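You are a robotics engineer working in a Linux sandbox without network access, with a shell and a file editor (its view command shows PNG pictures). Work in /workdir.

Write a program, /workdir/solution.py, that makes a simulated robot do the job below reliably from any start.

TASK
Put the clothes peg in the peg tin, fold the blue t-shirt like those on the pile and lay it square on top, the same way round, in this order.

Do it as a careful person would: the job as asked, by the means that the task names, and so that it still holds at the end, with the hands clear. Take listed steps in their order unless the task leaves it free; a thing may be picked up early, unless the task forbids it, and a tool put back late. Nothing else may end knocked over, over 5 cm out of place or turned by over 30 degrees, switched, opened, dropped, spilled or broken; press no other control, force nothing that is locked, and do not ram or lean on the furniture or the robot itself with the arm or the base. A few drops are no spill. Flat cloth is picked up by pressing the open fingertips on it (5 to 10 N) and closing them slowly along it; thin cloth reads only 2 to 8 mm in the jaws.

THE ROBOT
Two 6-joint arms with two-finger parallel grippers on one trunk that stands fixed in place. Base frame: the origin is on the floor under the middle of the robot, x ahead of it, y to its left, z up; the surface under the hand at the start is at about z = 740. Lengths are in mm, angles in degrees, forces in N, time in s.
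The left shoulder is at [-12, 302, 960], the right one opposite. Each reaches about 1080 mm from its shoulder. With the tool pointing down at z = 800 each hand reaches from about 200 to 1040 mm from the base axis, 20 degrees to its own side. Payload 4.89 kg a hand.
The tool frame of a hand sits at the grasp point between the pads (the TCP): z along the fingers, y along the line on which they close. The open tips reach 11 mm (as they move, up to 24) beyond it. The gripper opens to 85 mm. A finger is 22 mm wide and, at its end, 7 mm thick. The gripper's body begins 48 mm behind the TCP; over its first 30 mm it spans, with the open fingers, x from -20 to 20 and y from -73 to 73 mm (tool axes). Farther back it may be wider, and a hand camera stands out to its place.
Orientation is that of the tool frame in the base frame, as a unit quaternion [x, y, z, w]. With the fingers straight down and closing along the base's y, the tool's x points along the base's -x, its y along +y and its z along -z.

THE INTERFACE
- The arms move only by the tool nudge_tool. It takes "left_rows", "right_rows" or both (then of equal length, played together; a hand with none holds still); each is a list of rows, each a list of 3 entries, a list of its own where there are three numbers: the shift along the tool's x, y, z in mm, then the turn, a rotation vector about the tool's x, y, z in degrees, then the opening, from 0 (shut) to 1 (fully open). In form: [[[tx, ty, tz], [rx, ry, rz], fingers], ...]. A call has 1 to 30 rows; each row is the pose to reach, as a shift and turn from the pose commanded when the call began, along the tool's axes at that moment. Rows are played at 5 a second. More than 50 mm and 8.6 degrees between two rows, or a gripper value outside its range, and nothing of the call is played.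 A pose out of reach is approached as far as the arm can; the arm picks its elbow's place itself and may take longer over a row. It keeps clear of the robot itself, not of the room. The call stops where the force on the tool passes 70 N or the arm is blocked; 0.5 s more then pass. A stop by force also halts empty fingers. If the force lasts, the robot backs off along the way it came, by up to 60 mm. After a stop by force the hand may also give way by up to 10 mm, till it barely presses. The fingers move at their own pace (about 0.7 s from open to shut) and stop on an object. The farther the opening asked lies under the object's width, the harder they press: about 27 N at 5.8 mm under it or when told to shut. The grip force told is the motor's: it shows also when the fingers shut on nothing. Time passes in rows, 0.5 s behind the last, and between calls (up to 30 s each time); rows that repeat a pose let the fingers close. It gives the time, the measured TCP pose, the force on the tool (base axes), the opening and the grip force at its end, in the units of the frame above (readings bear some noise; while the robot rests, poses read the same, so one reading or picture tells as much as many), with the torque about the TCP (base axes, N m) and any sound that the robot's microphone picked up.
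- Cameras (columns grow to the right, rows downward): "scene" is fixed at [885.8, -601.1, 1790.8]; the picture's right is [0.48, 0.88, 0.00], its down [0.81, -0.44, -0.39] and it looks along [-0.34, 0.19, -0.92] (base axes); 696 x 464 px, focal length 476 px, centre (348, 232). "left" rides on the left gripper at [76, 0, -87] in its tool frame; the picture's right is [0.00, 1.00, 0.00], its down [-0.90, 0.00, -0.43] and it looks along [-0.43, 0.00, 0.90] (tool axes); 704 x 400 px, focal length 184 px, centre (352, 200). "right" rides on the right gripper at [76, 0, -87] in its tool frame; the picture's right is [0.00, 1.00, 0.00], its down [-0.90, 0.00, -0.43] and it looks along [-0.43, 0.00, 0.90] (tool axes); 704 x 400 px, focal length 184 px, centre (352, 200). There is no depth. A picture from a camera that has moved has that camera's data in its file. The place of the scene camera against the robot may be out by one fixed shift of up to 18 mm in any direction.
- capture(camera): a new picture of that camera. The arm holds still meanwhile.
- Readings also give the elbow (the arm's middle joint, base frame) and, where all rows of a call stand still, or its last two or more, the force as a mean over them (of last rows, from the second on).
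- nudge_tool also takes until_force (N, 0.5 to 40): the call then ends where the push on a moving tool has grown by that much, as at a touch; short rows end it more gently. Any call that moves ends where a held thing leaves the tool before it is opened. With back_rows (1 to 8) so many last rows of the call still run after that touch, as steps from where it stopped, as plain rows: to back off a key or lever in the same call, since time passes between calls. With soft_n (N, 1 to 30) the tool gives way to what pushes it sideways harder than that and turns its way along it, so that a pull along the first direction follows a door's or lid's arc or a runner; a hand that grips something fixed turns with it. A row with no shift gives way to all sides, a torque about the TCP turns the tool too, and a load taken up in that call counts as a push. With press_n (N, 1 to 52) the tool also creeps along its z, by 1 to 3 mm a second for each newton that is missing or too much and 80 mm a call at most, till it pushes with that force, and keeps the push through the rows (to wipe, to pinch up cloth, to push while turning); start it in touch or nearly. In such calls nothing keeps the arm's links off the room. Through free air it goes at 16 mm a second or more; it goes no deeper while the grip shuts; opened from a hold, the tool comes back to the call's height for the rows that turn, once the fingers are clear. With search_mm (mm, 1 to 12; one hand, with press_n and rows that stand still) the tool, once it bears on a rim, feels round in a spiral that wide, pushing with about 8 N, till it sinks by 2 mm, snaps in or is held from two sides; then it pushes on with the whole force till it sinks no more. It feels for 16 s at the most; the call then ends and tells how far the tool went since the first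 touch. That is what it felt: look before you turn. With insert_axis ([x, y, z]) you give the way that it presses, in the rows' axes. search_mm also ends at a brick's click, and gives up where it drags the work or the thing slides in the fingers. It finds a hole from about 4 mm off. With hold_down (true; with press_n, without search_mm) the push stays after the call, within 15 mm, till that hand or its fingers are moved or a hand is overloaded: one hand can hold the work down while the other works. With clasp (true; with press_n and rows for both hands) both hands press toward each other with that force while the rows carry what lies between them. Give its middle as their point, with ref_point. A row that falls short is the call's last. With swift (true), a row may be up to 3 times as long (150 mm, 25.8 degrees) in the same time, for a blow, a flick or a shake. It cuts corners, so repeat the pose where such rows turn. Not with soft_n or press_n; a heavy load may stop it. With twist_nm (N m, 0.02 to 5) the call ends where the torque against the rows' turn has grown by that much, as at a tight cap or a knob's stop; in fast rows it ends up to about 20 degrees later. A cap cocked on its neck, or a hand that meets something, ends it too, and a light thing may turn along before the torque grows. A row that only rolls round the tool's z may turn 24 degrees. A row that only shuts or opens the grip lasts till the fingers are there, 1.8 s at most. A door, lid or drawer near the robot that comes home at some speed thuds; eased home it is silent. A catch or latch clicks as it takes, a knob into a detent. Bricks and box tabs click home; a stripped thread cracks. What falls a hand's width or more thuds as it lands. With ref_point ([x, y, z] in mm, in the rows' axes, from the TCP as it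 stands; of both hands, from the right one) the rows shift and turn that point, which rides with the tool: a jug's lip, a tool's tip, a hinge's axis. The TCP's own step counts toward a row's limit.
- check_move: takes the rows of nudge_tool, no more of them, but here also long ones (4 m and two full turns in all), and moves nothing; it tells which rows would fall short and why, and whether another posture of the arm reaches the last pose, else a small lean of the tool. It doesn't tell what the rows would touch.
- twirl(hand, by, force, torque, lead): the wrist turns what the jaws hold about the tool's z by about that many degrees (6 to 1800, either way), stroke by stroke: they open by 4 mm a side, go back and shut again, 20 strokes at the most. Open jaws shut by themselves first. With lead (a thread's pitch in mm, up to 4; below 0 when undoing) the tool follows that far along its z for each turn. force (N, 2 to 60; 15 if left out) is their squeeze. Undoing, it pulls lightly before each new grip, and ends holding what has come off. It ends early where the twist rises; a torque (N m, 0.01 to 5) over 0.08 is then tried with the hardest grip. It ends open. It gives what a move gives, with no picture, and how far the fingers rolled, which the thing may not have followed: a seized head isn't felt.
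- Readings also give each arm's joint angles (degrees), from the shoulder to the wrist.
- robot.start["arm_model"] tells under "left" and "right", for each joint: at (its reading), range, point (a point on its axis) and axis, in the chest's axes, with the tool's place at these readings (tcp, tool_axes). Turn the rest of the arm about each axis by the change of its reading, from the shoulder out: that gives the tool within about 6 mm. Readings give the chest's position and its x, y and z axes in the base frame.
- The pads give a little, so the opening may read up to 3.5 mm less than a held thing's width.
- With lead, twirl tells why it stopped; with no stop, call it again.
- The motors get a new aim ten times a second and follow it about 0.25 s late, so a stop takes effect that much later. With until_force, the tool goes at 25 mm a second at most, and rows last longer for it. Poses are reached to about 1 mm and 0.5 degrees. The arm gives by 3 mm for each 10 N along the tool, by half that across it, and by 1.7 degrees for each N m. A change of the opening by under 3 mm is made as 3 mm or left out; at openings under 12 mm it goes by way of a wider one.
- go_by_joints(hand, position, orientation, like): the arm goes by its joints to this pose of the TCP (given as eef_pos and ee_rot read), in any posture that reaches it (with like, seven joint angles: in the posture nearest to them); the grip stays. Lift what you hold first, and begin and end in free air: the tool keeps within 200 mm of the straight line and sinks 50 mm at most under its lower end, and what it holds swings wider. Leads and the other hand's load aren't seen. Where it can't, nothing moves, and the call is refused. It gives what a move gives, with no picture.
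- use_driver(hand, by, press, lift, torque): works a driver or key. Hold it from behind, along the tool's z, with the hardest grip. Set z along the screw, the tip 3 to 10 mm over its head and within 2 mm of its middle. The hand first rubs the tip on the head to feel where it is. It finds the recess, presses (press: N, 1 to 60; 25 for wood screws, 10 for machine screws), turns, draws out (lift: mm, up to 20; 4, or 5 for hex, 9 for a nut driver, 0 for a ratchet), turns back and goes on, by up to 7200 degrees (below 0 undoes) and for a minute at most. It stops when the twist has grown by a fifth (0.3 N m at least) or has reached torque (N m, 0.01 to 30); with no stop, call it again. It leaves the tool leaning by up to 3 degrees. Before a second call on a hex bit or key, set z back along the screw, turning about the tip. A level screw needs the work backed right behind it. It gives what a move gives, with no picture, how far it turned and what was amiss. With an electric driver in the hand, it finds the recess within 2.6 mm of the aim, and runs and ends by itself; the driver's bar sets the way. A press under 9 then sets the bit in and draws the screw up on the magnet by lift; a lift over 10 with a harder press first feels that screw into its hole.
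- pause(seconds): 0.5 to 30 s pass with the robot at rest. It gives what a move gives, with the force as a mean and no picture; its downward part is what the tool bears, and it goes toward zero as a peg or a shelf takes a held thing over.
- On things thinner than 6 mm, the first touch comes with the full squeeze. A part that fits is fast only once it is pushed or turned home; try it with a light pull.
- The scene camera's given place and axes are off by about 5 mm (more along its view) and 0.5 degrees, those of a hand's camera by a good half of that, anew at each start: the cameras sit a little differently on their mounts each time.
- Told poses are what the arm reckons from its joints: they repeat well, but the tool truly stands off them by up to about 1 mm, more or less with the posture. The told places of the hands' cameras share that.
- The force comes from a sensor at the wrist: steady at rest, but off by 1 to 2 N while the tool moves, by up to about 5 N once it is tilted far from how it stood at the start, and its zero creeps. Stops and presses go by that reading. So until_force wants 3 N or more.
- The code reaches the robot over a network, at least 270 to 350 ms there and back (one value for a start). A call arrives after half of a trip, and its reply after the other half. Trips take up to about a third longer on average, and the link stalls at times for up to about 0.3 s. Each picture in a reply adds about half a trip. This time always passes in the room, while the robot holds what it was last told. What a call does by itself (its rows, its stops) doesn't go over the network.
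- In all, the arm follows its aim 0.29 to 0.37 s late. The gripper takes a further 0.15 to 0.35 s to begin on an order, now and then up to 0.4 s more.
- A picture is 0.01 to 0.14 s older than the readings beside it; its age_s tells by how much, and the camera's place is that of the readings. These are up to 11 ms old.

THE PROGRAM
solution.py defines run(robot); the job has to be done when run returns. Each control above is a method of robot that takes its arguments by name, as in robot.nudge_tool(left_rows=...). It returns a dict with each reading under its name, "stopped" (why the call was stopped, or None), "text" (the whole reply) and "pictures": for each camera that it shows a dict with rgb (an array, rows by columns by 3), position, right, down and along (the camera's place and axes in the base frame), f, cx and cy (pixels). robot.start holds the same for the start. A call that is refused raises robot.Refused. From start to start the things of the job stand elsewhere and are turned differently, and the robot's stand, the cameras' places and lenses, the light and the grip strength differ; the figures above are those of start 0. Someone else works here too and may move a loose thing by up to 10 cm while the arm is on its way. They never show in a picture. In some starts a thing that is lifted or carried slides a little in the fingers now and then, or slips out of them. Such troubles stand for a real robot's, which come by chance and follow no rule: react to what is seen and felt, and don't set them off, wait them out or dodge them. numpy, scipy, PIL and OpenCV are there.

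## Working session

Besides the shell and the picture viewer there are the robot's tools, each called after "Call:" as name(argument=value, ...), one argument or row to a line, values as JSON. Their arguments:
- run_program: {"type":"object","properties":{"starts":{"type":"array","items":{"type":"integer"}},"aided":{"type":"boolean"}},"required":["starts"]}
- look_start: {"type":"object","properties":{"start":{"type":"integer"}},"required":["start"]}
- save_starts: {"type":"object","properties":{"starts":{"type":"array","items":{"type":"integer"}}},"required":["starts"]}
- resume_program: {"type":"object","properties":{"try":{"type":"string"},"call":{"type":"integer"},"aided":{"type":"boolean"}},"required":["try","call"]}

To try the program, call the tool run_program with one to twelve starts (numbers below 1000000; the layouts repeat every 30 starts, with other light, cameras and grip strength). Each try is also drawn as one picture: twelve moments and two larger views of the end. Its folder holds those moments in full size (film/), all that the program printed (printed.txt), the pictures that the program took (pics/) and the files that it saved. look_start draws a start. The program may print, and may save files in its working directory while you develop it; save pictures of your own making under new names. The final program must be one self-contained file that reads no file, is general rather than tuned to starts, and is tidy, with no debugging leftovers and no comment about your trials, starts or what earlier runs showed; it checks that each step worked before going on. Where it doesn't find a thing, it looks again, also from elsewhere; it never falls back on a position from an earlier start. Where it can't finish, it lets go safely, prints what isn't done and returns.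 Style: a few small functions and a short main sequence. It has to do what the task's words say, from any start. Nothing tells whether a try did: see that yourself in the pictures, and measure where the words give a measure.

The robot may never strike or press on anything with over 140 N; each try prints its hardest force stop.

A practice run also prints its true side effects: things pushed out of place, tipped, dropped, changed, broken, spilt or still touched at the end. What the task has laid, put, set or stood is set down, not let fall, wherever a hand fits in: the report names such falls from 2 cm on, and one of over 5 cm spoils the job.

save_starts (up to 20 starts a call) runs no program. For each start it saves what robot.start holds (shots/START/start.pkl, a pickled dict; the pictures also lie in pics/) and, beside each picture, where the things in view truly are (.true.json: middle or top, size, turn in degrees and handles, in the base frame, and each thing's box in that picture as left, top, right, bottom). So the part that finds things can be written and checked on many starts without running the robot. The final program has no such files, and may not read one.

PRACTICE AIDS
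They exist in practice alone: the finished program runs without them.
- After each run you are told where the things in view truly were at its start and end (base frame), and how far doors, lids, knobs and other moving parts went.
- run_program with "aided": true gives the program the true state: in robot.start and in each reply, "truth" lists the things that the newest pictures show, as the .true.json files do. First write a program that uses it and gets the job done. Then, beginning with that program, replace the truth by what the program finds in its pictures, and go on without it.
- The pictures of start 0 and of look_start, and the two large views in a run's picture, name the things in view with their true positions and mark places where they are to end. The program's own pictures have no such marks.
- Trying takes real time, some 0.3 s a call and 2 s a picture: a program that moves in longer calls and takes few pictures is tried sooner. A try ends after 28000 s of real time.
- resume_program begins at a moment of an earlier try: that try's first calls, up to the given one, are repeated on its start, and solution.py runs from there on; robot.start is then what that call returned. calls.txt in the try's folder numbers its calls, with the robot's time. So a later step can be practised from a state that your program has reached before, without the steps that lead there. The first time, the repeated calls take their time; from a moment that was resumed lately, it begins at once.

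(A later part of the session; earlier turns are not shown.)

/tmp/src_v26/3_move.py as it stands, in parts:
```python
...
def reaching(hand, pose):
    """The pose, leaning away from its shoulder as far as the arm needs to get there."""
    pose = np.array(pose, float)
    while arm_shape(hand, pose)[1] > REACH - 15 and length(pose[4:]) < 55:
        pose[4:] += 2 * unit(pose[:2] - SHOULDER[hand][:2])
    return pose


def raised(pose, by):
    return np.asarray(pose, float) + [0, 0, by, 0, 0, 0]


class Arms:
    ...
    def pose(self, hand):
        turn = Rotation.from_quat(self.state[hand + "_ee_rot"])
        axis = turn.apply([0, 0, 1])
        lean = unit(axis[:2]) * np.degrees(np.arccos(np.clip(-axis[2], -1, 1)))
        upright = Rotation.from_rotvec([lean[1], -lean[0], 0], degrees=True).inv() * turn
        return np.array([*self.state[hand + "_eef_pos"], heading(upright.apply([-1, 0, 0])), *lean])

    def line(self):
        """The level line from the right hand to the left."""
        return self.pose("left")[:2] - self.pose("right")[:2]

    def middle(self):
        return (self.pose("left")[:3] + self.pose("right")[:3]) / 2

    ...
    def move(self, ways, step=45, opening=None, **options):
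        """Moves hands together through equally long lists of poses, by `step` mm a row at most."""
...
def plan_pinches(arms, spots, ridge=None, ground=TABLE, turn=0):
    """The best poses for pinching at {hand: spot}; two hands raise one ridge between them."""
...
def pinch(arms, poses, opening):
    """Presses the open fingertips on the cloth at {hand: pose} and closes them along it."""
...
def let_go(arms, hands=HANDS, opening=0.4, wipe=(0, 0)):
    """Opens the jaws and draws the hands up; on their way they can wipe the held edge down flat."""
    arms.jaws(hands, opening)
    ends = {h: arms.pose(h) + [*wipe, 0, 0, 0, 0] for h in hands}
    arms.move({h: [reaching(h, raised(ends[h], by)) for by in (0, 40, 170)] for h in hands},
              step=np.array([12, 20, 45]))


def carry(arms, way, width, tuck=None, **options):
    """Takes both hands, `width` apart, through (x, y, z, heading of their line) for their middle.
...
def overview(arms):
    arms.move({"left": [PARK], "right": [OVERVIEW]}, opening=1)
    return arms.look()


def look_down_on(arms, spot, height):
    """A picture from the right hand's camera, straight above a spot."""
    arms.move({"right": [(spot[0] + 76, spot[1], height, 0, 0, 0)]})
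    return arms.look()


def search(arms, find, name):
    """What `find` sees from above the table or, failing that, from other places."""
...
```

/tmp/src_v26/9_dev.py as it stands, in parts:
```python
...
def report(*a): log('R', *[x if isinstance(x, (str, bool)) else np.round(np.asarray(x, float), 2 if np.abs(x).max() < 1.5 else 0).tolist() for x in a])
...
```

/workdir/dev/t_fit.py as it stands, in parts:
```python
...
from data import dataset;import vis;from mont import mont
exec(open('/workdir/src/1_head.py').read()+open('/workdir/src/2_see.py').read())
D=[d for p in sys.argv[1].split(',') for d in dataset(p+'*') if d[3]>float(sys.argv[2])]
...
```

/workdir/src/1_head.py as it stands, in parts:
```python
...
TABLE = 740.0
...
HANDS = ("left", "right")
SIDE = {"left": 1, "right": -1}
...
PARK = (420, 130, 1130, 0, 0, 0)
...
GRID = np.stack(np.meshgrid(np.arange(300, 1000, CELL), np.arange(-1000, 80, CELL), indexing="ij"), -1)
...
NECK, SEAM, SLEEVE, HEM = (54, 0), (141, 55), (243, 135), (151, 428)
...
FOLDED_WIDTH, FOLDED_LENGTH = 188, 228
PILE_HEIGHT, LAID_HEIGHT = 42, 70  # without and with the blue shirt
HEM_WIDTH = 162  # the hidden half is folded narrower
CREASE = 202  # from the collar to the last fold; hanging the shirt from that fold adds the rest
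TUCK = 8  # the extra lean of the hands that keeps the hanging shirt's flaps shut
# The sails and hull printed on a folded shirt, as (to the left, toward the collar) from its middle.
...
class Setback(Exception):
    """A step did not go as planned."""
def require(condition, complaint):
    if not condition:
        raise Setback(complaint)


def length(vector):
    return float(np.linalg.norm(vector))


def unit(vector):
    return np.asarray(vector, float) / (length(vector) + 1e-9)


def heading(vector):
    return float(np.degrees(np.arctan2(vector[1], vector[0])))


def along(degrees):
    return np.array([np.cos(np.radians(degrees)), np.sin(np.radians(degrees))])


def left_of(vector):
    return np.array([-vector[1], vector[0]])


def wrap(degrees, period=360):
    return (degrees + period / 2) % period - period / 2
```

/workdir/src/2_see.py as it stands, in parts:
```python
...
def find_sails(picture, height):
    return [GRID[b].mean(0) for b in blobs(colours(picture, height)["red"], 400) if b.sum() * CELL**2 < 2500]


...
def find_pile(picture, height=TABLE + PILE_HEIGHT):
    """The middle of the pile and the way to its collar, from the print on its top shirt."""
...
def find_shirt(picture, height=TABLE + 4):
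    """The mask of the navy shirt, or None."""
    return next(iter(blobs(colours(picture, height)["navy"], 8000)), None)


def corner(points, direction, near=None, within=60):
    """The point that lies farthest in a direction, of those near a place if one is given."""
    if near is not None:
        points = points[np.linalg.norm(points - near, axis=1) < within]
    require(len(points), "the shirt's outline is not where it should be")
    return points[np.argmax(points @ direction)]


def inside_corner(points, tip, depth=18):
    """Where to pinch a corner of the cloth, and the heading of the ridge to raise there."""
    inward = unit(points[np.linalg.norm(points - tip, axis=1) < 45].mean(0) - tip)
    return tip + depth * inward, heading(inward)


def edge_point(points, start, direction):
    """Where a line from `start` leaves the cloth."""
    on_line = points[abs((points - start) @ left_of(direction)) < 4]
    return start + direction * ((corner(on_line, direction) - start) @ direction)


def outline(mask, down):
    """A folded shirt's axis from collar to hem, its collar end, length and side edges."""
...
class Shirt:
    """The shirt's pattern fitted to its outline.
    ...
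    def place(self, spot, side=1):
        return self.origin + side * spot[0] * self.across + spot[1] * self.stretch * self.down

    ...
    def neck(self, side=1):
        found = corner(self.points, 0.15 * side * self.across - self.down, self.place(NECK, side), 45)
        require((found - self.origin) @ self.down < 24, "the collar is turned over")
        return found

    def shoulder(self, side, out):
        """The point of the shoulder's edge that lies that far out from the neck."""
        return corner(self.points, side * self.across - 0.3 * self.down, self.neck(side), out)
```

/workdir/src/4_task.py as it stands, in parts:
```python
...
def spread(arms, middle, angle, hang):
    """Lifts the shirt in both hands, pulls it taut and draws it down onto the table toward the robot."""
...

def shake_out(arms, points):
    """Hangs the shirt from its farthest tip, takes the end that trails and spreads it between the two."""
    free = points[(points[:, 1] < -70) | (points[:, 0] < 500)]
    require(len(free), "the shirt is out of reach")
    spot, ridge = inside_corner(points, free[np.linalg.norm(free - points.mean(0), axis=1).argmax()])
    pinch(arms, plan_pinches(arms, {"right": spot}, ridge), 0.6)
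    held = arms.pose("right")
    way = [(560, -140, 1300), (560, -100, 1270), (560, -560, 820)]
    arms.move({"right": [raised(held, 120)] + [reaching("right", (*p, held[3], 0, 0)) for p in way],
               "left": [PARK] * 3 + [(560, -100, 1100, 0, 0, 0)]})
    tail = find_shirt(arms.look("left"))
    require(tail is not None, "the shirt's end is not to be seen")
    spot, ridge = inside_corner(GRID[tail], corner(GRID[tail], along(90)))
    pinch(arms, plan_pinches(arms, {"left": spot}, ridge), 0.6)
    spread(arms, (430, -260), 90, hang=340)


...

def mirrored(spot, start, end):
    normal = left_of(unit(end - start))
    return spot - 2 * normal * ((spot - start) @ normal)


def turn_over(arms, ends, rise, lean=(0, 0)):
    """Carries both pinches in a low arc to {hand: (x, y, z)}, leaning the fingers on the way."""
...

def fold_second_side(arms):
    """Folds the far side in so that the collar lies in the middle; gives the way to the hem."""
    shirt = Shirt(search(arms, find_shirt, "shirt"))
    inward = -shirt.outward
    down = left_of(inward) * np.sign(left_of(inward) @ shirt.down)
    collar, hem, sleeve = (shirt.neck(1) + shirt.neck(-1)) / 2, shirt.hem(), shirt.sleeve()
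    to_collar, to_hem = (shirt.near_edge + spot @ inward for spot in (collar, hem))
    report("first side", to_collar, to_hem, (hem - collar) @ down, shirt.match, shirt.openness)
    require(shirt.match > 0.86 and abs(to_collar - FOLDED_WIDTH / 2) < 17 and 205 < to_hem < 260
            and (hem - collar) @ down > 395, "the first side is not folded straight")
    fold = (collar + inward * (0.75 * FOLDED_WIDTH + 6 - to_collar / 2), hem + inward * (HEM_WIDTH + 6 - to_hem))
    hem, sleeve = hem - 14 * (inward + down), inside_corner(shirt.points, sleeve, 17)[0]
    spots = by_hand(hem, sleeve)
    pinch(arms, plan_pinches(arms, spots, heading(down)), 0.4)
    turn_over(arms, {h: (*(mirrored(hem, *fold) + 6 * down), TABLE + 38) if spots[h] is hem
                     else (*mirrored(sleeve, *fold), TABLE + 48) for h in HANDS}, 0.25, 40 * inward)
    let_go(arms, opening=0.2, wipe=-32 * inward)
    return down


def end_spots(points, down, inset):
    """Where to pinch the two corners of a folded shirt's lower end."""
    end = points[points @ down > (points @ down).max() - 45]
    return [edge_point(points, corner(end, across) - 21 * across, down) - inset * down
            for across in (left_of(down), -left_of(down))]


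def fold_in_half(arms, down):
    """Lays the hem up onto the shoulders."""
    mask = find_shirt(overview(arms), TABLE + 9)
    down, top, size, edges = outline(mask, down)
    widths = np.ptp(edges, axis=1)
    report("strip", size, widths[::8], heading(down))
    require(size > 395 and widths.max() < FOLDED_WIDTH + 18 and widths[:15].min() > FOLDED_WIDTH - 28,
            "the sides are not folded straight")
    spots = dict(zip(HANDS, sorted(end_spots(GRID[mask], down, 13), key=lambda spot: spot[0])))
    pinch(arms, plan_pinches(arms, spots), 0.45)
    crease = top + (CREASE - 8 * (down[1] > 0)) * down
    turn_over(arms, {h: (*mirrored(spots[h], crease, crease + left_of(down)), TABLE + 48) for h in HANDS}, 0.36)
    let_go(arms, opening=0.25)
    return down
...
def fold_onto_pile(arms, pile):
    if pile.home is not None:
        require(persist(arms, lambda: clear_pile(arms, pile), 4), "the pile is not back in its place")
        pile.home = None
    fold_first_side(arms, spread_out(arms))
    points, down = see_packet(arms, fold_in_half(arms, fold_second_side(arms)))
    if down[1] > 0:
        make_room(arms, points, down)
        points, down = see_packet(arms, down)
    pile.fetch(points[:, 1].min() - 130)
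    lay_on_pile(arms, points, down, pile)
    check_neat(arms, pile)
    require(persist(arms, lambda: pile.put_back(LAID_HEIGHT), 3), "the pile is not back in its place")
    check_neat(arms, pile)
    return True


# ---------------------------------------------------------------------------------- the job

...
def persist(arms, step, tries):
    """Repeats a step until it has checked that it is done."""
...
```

View /tmp/a.png

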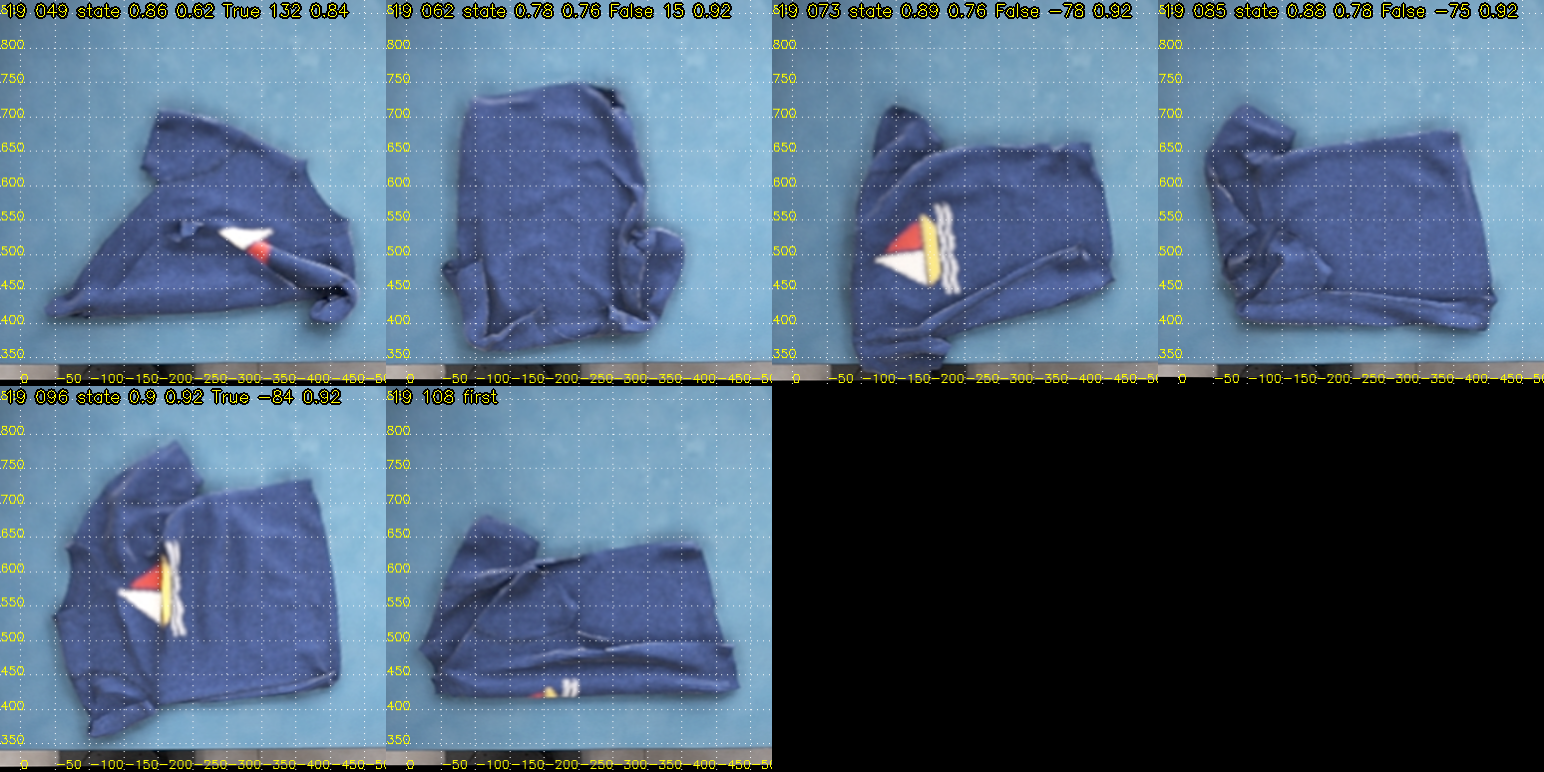

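```bash
cd /workdir; python3 - <<'E'
p='src/1_head.py';s=open(p).read()
s=s.replace("HEM_WIDTH = 162  # the hidden half is folded narrower\n","SHOULDER_WIDTH, HEM_WIDTH = 176, 162  # as folded on the table; the flaps spread a little on the way\n")
s=s.replace("TUCK = 8 ","TUCK = 6 ")
open(p,'w').write(s)
p='src/4_task.py';s=open(p).read()
a=s.index('def shake_out');b=s.index('def mirrored')
s=s[:a]+'''def farthest_tip(points):
    free = points[(points[:, 1] < -70) | (points[:, 0] < 500)]
    require(len(free), "the shirt is out of reach")
    return free[np.linalg.norm(free - points.mean(0), axis=1).argmax()]


def shake_out(arms, points, tip):
    """Hangs the shirt from a tip, draws it out to the left and spreads it between its two ends."""
    spot, ridge = inside_corner(points, tip)
    pinch(arms, plan_pinches(arms, {"right": spot}, ridge), 0.6)
    held = arms.pose("right")
    way = [(560, -440, 1300), (560, -500, 1270), (520, -70, 820), (516, -35, TABLE + 33)]
    arms.move({"right": [raised(held, 120)] + [reaching("right", (*p, held[3], 0, 0)) for p in way]})
    let_go(arms, ["right"])
    points = GRID[search(arms, find_shirt, "shirt")]
    ends = {hand: inside_corner(points, corner(points, along(SIDE[hand] * 90)))[0] for hand in HANDS}
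    pinch(arms, plan_pinches(arms, ends), 0.6)
    spread(arms, (430, -260), 90, hang=340)


def side_hold(arms, shirt):
    """Poses that take a hem corner and the shoulder or sleeve above it, and how to lay the shirt."""
    for side, (upper, slant) in product((1, -1), ((shirt.seam, 0), (shirt.sleeve, 16))):
        with suppress(Setback):
            hem, top = (inside_corner(shirt.points, tip)[0] for tip in (shirt.hem(side), upper(side)))
            turn = wrap(90 + slant - heading(top - hem))
            require(220 < length(top - hem) < 430 and abs(turn) < 115, "that side does not lie free")
            if upper == shirt.seam:
                shirt.neck(side)
            poses = plan_pinches(arms, {"left": top, "right": hem}, turn=turn)
            report("hold", side, slant, hem, top)
            return poses, (420, -278), 90 + slant
    return None


def lies_ready(shirt, picture):
    """Whether the shirt lies flat and front up, collar to the left, with its far side drawn out."""
    with suppress(Setback):
        front_up = any(length(sail - shirt.place((0, 165))) < 70 for sail in find_sails(picture, TABLE + 4))
        report("state", shirt.match, shirt.openness, front_up, heading(shirt.down), shirt.stretch)
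        report("sleeve", (shirt.sleeve() - shirt.neck()) @ shirt.across)
        return (front_up and shirt.openness > 0.8 and shirt.match > 0.88 and shirt.down[1] < -0.85
                and (shirt.sleeve() - shirt.neck()) @ shirt.across > 152)
    return False


def spread_out(arms):
    """Shakes the shirt out, then turns it over by its sides until it lies ready to be folded."""
    turns_left = 0
    for _ in range(14):
        picture = search(arms, lambda picture: None if find_shirt(picture) is None else picture, "shirt")
        shirt = Shirt(find_shirt(picture))
        if lies_ready(shirt, picture):
            return shirt
        hold = side_hold(arms, shirt) if turns_left and shirt.openness > 0.4 else None
        if hold:
            pinch(arms, hold[0], 0.55)
            spread(arms, *hold[1:], hang=390)
        else:
            known = shirt.match > 0.84 and shirt.openness > 0.55
            report("shake", known)
            shake_out(arms, shirt.points, shirt.sleeve() if known else farthest_tip(shirt.points))
        turns_left = turns_left - 1 if hold else 4
    raise Setback("the shirt does not lie flat")


# ---------------------------------------------------------------------------------- folding

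def fold_first_side(arms, shirt):
    """Lifts the shirt along a fold line and lays it front down: the flap falls onto its back."""
    hem = corner(shirt.points, shirt.down - shirt.across, shirt.hem(), HEM[0] - HEM_WIDTH / 2)
    shoulder = corner(shirt.points, shirt.across - 0.3 * shirt.down, shirt.neck(), SHOULDER_WIDTH / 2 - 40)
    inward = unit(hem - shoulder)
    pinch(arms, plan_pinches(arms, {"left": shoulder + 16 * inward, "right": hem - 14 * inward}), 0.5)
    spread(arms, (438, -258), 90, hang=330)


'''+s[b:]
a=s.index('def fold_second_side');b=s.index('# ---------------------------------------------------------------------------------- the job')
s=s[:a]+'''def fold_second_side(arms):
    """Folds the far side in so that the collar lies in the middle."""
    shirt = Shirt(search(arms, find_shirt, "shirt"))
    inward, down = -shirt.outward, left_of(shirt.outward)
    collar, hem, sleeve = (shirt.neck(1) + shirt.neck(-1)) / 2, shirt.hem(), shirt.sleeve()
    to_collar, to_hem = (shirt.near_edge + spot @ inward for spot in (collar, hem))
    report("first side", to_collar, to_hem, (hem - collar) @ down, shirt.match, shirt.openness)
    require(shirt.match > 0.88 and shirt.openness > 0.73 and abs(to_collar - SHOULDER_WIDTH / 2) < 15
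            and 212 < to_hem < 252 and (hem - collar) @ down > 412, "the first side is not folded straight")
    fold = (collar + inward * (0.75 * SHOULDER_WIDTH + 6 - to_collar / 2), hem + inward * (HEM_WIDTH + 6 - to_hem))
    hem, sleeve = hem - 14 * (inward + down), inside_corner(shirt.points, sleeve, 17)[0]
    pinch(arms, plan_pinches(arms, {"left": sleeve, "right": hem}, heading(down)), 0.4)
    turn_over(arms, {"left": (*mirrored(sleeve, *fold), TABLE + 48),
                     "right": (*(mirrored(hem, *fold) + 6 * down), TABLE + 38)}, 0.25, 40 * inward)
    let_go(arms, opening=0.2, wipe=-32 * inward)


def end_spots(points, down, inset, margin):
    """Where to pinch a folded shirt's lower end, `margin` in from its far and its near corner."""
    end = points[points @ down > (points @ down).max() - 45]
    return [edge_point(points, corner(end, across) - margin * across, down) - inset * down
            for across in (left_of(down), -left_of(down))]


def fold_in_half(arms):
    """Lays the hem up onto the shoulders."""
    mask = find_shirt(overview(arms), TABLE + 9)
    down, top, size, edges = outline(mask, along(-90))
    widths = np.ptp(edges, axis=1)
    report("strip", size, widths[::8], heading(down))
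    require(size > 405 and widths.max() < SHOULDER_WIDTH + 20 and widths[:15].min() > SHOULDER_WIDTH - 22,
            "the sides are not folded straight")
    spots = dict(zip(("right", "left"), end_spots(GRID[mask], down, 13, 21)))
    pinch(arms, plan_pinches(arms, spots), 0.45)
    crease = top + CREASE * down
    turn_over(arms, {h: (*mirrored(spots[h], crease, crease + left_of(down)), TABLE + 48) for h in HANDS}, 0.36)
    let_go(arms, opening=0.25)


def see_packet(arms):
    """Checks the folded shirt; gives its points and the way to its last fold."""
    mask = find_shirt(overview(arms), TABLE + 16)
    down, _, size, edges = outline(mask, along(-90))
    report("packet", size, np.ptp(edges, axis=1)[::4], heading(down))
    require(abs(size - CREASE - 12) < 20 and np.ptp(edges) < SHOULDER_WIDTH + 28, "the last fold is not square")
    return GRID[mask], down


# ---------------------------------------------------------------------------------- the pile

class Pile:
    """The pile's middle and the way to its collars, followed by the print that shows on top."""

    def __init__(self, arms):
        self.arms, self.middle, self.up, self.home = arms, None, None, None
        self.uncover()

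    def axes(self):
        return np.array([left_of(self.up), self.up])

    def uncover(self):
        self.height, self.print_off, self.print_turn = PILE_HEIGHT, np.zeros(2), 0

    def cover(self, middle, up):
        """Notes how the print of the shirt that now hides the pile lies on it."""
        self.height, self.print_off = LAID_HEIGHT, self.axes() @ (middle - self.middle)
        self.print_turn = wrap(heading(up) - heading(self.up))

    def measure(self):
        picture = look_down_on(self.arms, self.middle - (40, 0), TABLE + 300)
        found = find_pile(picture, TABLE + self.height) or find_pile(overview(self.arms), TABLE + self.height)
        require(found, "the pile is not to be seen")
        self.up = along(heading(found[1]) - self.print_turn)
        self.middle = found[0] - self.print_off @ self.axes()

    def slide_to(self, end):
        """Pushes the pile sideways with both open fingertips against its lowest shirt."""
        start = self.middle
        push = left_of(self.up) * np.sign(left_of(self.up) @ (end - start))

        def behind(middle, back, z):
            return (*(middle - (FOLDED_WIDTH / 2 + 12 + back) * push), TABLE + z, heading(push), *(15 * push))

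        self.arms.move({"right": [behind(start, 50, 220), behind(start, 50, 70), behind(start, 50, 21),
                                  behind(end, 0, 21), behind(end, 40, 23), behind(end, 40, 220)]},
                       step=np.array([45, 40, 15, 14, 15, 40]), opening=1)
        self.middle = end
        self.measure()

    def fetch(self, y):
        self.middle = search(self.arms, find_pile, "pile")[0]
        self.measure()
        self.home = self.middle if self.home is None else self.home
        self.slide_to(np.array([min(self.home[0], 500), y]))
        require(abs(self.middle[1] - y) < 40, "the pile did not come along")

    def is_home(self):
        return self.home is None or length(self.middle - self.home) < 30

    def put_back(self):
        if abs(self.middle[1] - self.home[1]) > 20:
            self.slide_to(self.home + (6, 0))
        report("back", self.middle - self.home, heading(self.up))
        return self.is_home()


def lay_on_pile(arms, points, down, pile):
    """Hangs the folded shirt from its last fold and draws it over the pile, front up."""
    up, angle = pile.up, heading(pile.up) + 90
    spots = dict(zip(HANDS, end_spots(points, down, INSET, MARGIN)))
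    pinch(arms, plan_pinches(arms, spots, ground=TABLE + 5, turn=wrap(heading(up) - heading(down))), BITE)
    start, width = arms.middle()[:2], length(arms.line()) + 1
    turn = wrap(angle - heading(arms.line()))
    top = TABLE + PILE_HEIGHT + 24
    edge = pile.middle - up * FOLDED_LENGTH / 2
    hung, beyond = start - 140 * down, edge + 250 * up
    carry(arms, [(*(start - 25 * down), TABLE + 90, angle - turn), (*hung, TABLE + 270, angle - turn),
                 (*((hung + beyond) / 2), top + 245, angle - turn / 2), (*beyond, top + 245, angle)],
          width, tuck=TUCK, step=28)
    carry(arms, [(*beyond, top + 160, angle), (*(edge + 66 * up), top + 44, angle),
                 (*(edge + (20 + INSET) * up), top + 28, angle), (*(edge + (20 + INSET) * up), top + 17, angle)],
          width, tuck=0, step=np.array([20, 22, 15, 15]))
    let_go(arms, opening=0.2, wipe=-(31 + INSET) * up)


def check_neat(arms, pile):
    """The shirt has to lie front up, square, its collar in the middle and flush with the pile."""
    arms.move({"left": [PARK]})
    picture = look_down_on(arms, pile.middle, TABLE + 380)
    mask, front = find_shirt(picture, TABLE + PILE_HEIGHT + 14), find_pile(picture, TABLE + LAID_HEIGHT)
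    require(mask is not None and front, "the shirt's front does not show")
    pile.cover(*front)
    spots = (GRID[mask] - pile.middle) @ pile.axes().T
    beyond = np.array([spots.max(0), -spots.min(0)]) - (FOLDED_WIDTH / 2, FOLDED_LENGTH / 2)
    down, top, _, edges = outline(mask, -pile.up)
    bumps = edges - np.vander(np.arange(len(edges)), 2) @ np.polyfit(np.arange(len(edges)), edges, 1)
    aside = (front[0] + 90 * front[1] - top) @ left_of(down)
    askew = wrap(heading(-down) - heading(pile.up))
    report("laid", beyond.T.ravel(), np.ptp(edges, axis=1)[::4], abs(bumps).max(), askew, aside, pile.print_turn, pile.print_off)
    require(abs(beyond).max() < 21 and abs(beyond.sum(0)).max() < 22 and abs(bumps).max() < 11
            and abs(askew) < 8 and abs(aside) < 18, "the shirt does not lie neatly on the pile")


def clear_pile(arms, pile):
    """Takes the shirt off the pile and out of its way, and slides the pile back."""
    points = GRID[search(arms, lambda picture: find_shirt(picture, TABLE + PILE_HEIGHT), "shirt")]
    in_the_way = points[(points[:, 0] < pile.middle[0] + 120) & (points[:, 1] < pile.middle[1] + 170)]
    if len(in_the_way) < 500:
        pile.uncover()
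        pile.measure()
        return pile.put_back()
    spot = edge_point(in_the_way, in_the_way.mean(0), -pile.up) + 16 * pile.up
    arms.move({"right": [(*spot, TABLE + 130, heading(pile.up) + 90, 0, 0)]}, opening=0.6)
    arms.move({"right": [raised(arms.pose("right"), -104)]}, step=10, until_force=3)
    held = arms.pose("right")
    pinch(arms, {"right": held}, 0.6)
    way = [(*(spot + 60 * pile.up), 950), (*(spot + 120 * pile.up), 1180), (790, -280, 1180), (780, -280, TABLE + 70)]
    arms.move({"right": [reaching("right", (*p, held[3], 0, 0)) for p in way]}, step=30)
    let_go(arms, ["right"], 0.6)
    return False


def fold_onto_pile(arms, pile):
    if pile.home is not None and (pile.height == LAID_HEIGHT or not pile.is_home()):
        require(persist(arms, lambda: clear_pile(arms, pile), 5), "the pile is not back in its place")
    fold_first_side(arms, spread_out(arms))
    fold_second_side(arms)
    fold_in_half(arms)
    points, down = see_packet(arms)
    pile.fetch(points[:, 1].min() - 130)
    lay_on_pile(arms, points, down, pile)
    check_neat(arms, pile)
    require(persist(arms, pile.put_back, 3), "the pile is not back in its place")
    check_neat(arms, pile)
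    return True


'''+s[b:]
s=s.replace('''        if pile.home is not None:
            persist(arms, pile.put_back, 2)''','''        if not pile.is_home():
            persist(arms, pile.put_back, 2)''')
open(p,'w').write(s)
p='src/2_see.py';s=open(p).read()
a=s.index('\n    def shoulder(');s=s[:a]
open(p,'w').write(s)
E
cat > dev/b1.py <<'E'

_fold = fold_onto_pile
def fold_onto_pile(arms, pile):
    global TUCK, INSET, MARGIN, BITE
    if arms.state['t'] > CAP:
        raise Setback('dev time cap')
    k = int(abs(arms.robot.start['pictures']['scene']['position'][0]) * 10 + arms.state['t']) % len(SETS)
    TUCK, INSET, MARGIN, BITE = SETS[k]
    report('set', SETS[k][:3], BITE)
    return _fold(arms, pile)
CAP = 380
SETS = [(6, 15, 22, 0.65), (4, 15, 36, 0.65)]
E
dev/build.sh dev/b1.py; cat dev/mock.py | head -50; tail -12 src/2_see.py
```

```text
"""kinematic dry run: checks row limits, reach, hand distance. usage: mock.py start [file]"""
import sys,os,pickle,json,runpy,numpy as np
sys.path.insert(0,'/workdir/dev')
from scipy.spatial.transform import Rotation as Rot
from base import stretch
class Refused(Exception): pass
class Mock:
    Refused=Refused
    def __init__(s,n,render=None):
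        s.start=pickle.load(open(f'/workdir/shots/{n%30}/start.pkl','rb'))
        T={}
        for c in['scene','left','right']:
            for t in json.load(open(f'/workdir/shots/{n%30}/pics/000_{c}.true.json'))['things']: T[t['name']+str(t['centre'])]=t
        s.start['truth']=list(T.values());s.st=dict(s.start);s.t=0;s.render=render
    def nudge_tool(s,left_rows=None,right_rows=None,**kw):
        r=dict(s.st)
        if left_rows and right_rows: assert len(left_rows)==len(right_rows)
        for h,rows in(('left',left_rows),('right',right_rows)):
            if not rows: continue
            assert 1<=len(rows)<=30
            json.dumps(rows)
            P=np.array(r[h+'_eef_pos']);R=Rot.from_quat(r[h+'_ee_rot']);p0,r0=P,R;k=3 if kw.get('swift') else 1;worst=0
            if 'until_force' in kw: rows=rows[:max(1,len(rows)//3)]
            for t,rv,g in rows:
                p=P+R.apply(t);q=R*Rot.from_rotvec(rv,degrees=True)
                d=r0.inv()*q;dv=d.as_rotvec(degrees=True)
                assert np.linalg.norm(p-p0)<=50*k and (np.degrees(d.magnitude())<=8.6*k or (np.hypot(*dv[:2])<0.5 and abs(dv[2])<=24)) and 0<=g<=1,(p-p0,dv,g)
                if stretch(h,p,q)>worst: worst=stretch(h,p,q);wp=p
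                p0,r0=p,q
            if worst>812: print('REACH',h,wp.round(),round(worst))
            r[h+'_eef_pos']=p.round(1).tolist();r[h+'_ee_rot']=q.as_quat().tolist();r[h+'_finger_gap']=round(max(4,g*85),1);r[h+'_gripper_force']=25 if g==0 else 0
            n=len(rows)
        s.t+=n*0.2+0.8;r['t']=s.t;r['pictures']={};r["stopped"]="as much as was asked" if "until_force" in kw else None;s.st=r
        return r
    def pause(s,seconds): s.t+=seconds; s.st['t']=s.t; return s.st
    def capture(s,camera):
        s.t+=0.5
        return {'pictures':{camera:s.start['pictures'][camera]},'text':'','stopped':None,'truth':s.start['truth']}
if __name__=='__main__':
    n=int(sys.argv[1]);d=f'/tmp/mock_start{n}';os.makedirs(d,exist_ok=True);os.chdir(d);open('log.txt','w')
    m=Mock(n);runpy.run_path(sys.argv[2] if len(sys.argv)>2 else '/workdir/solution.py')['run'](m);print('time',round(m.t))
        return corner(self.points, side * self.across + self.down, self.place(HEM, side), 80)

    def sleeve(self, side=1):
        return corner(self.points, side * self.across - 0.35 * self.down, self.place(SLEEVE, side), 130)

    def seam(self, side=1):
        return edge_point(self.points, self.place((SEAM[0] - 8, SEAM[1]), side), -self.down)

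    def neck(self, side=1):
        found = corner(self.points, 0.15 * side * self.across - self.down, self.place(NECK, side), 45)
        require((found - self.origin) @ self.down < 24, "the collar is turned over")
        return found
```

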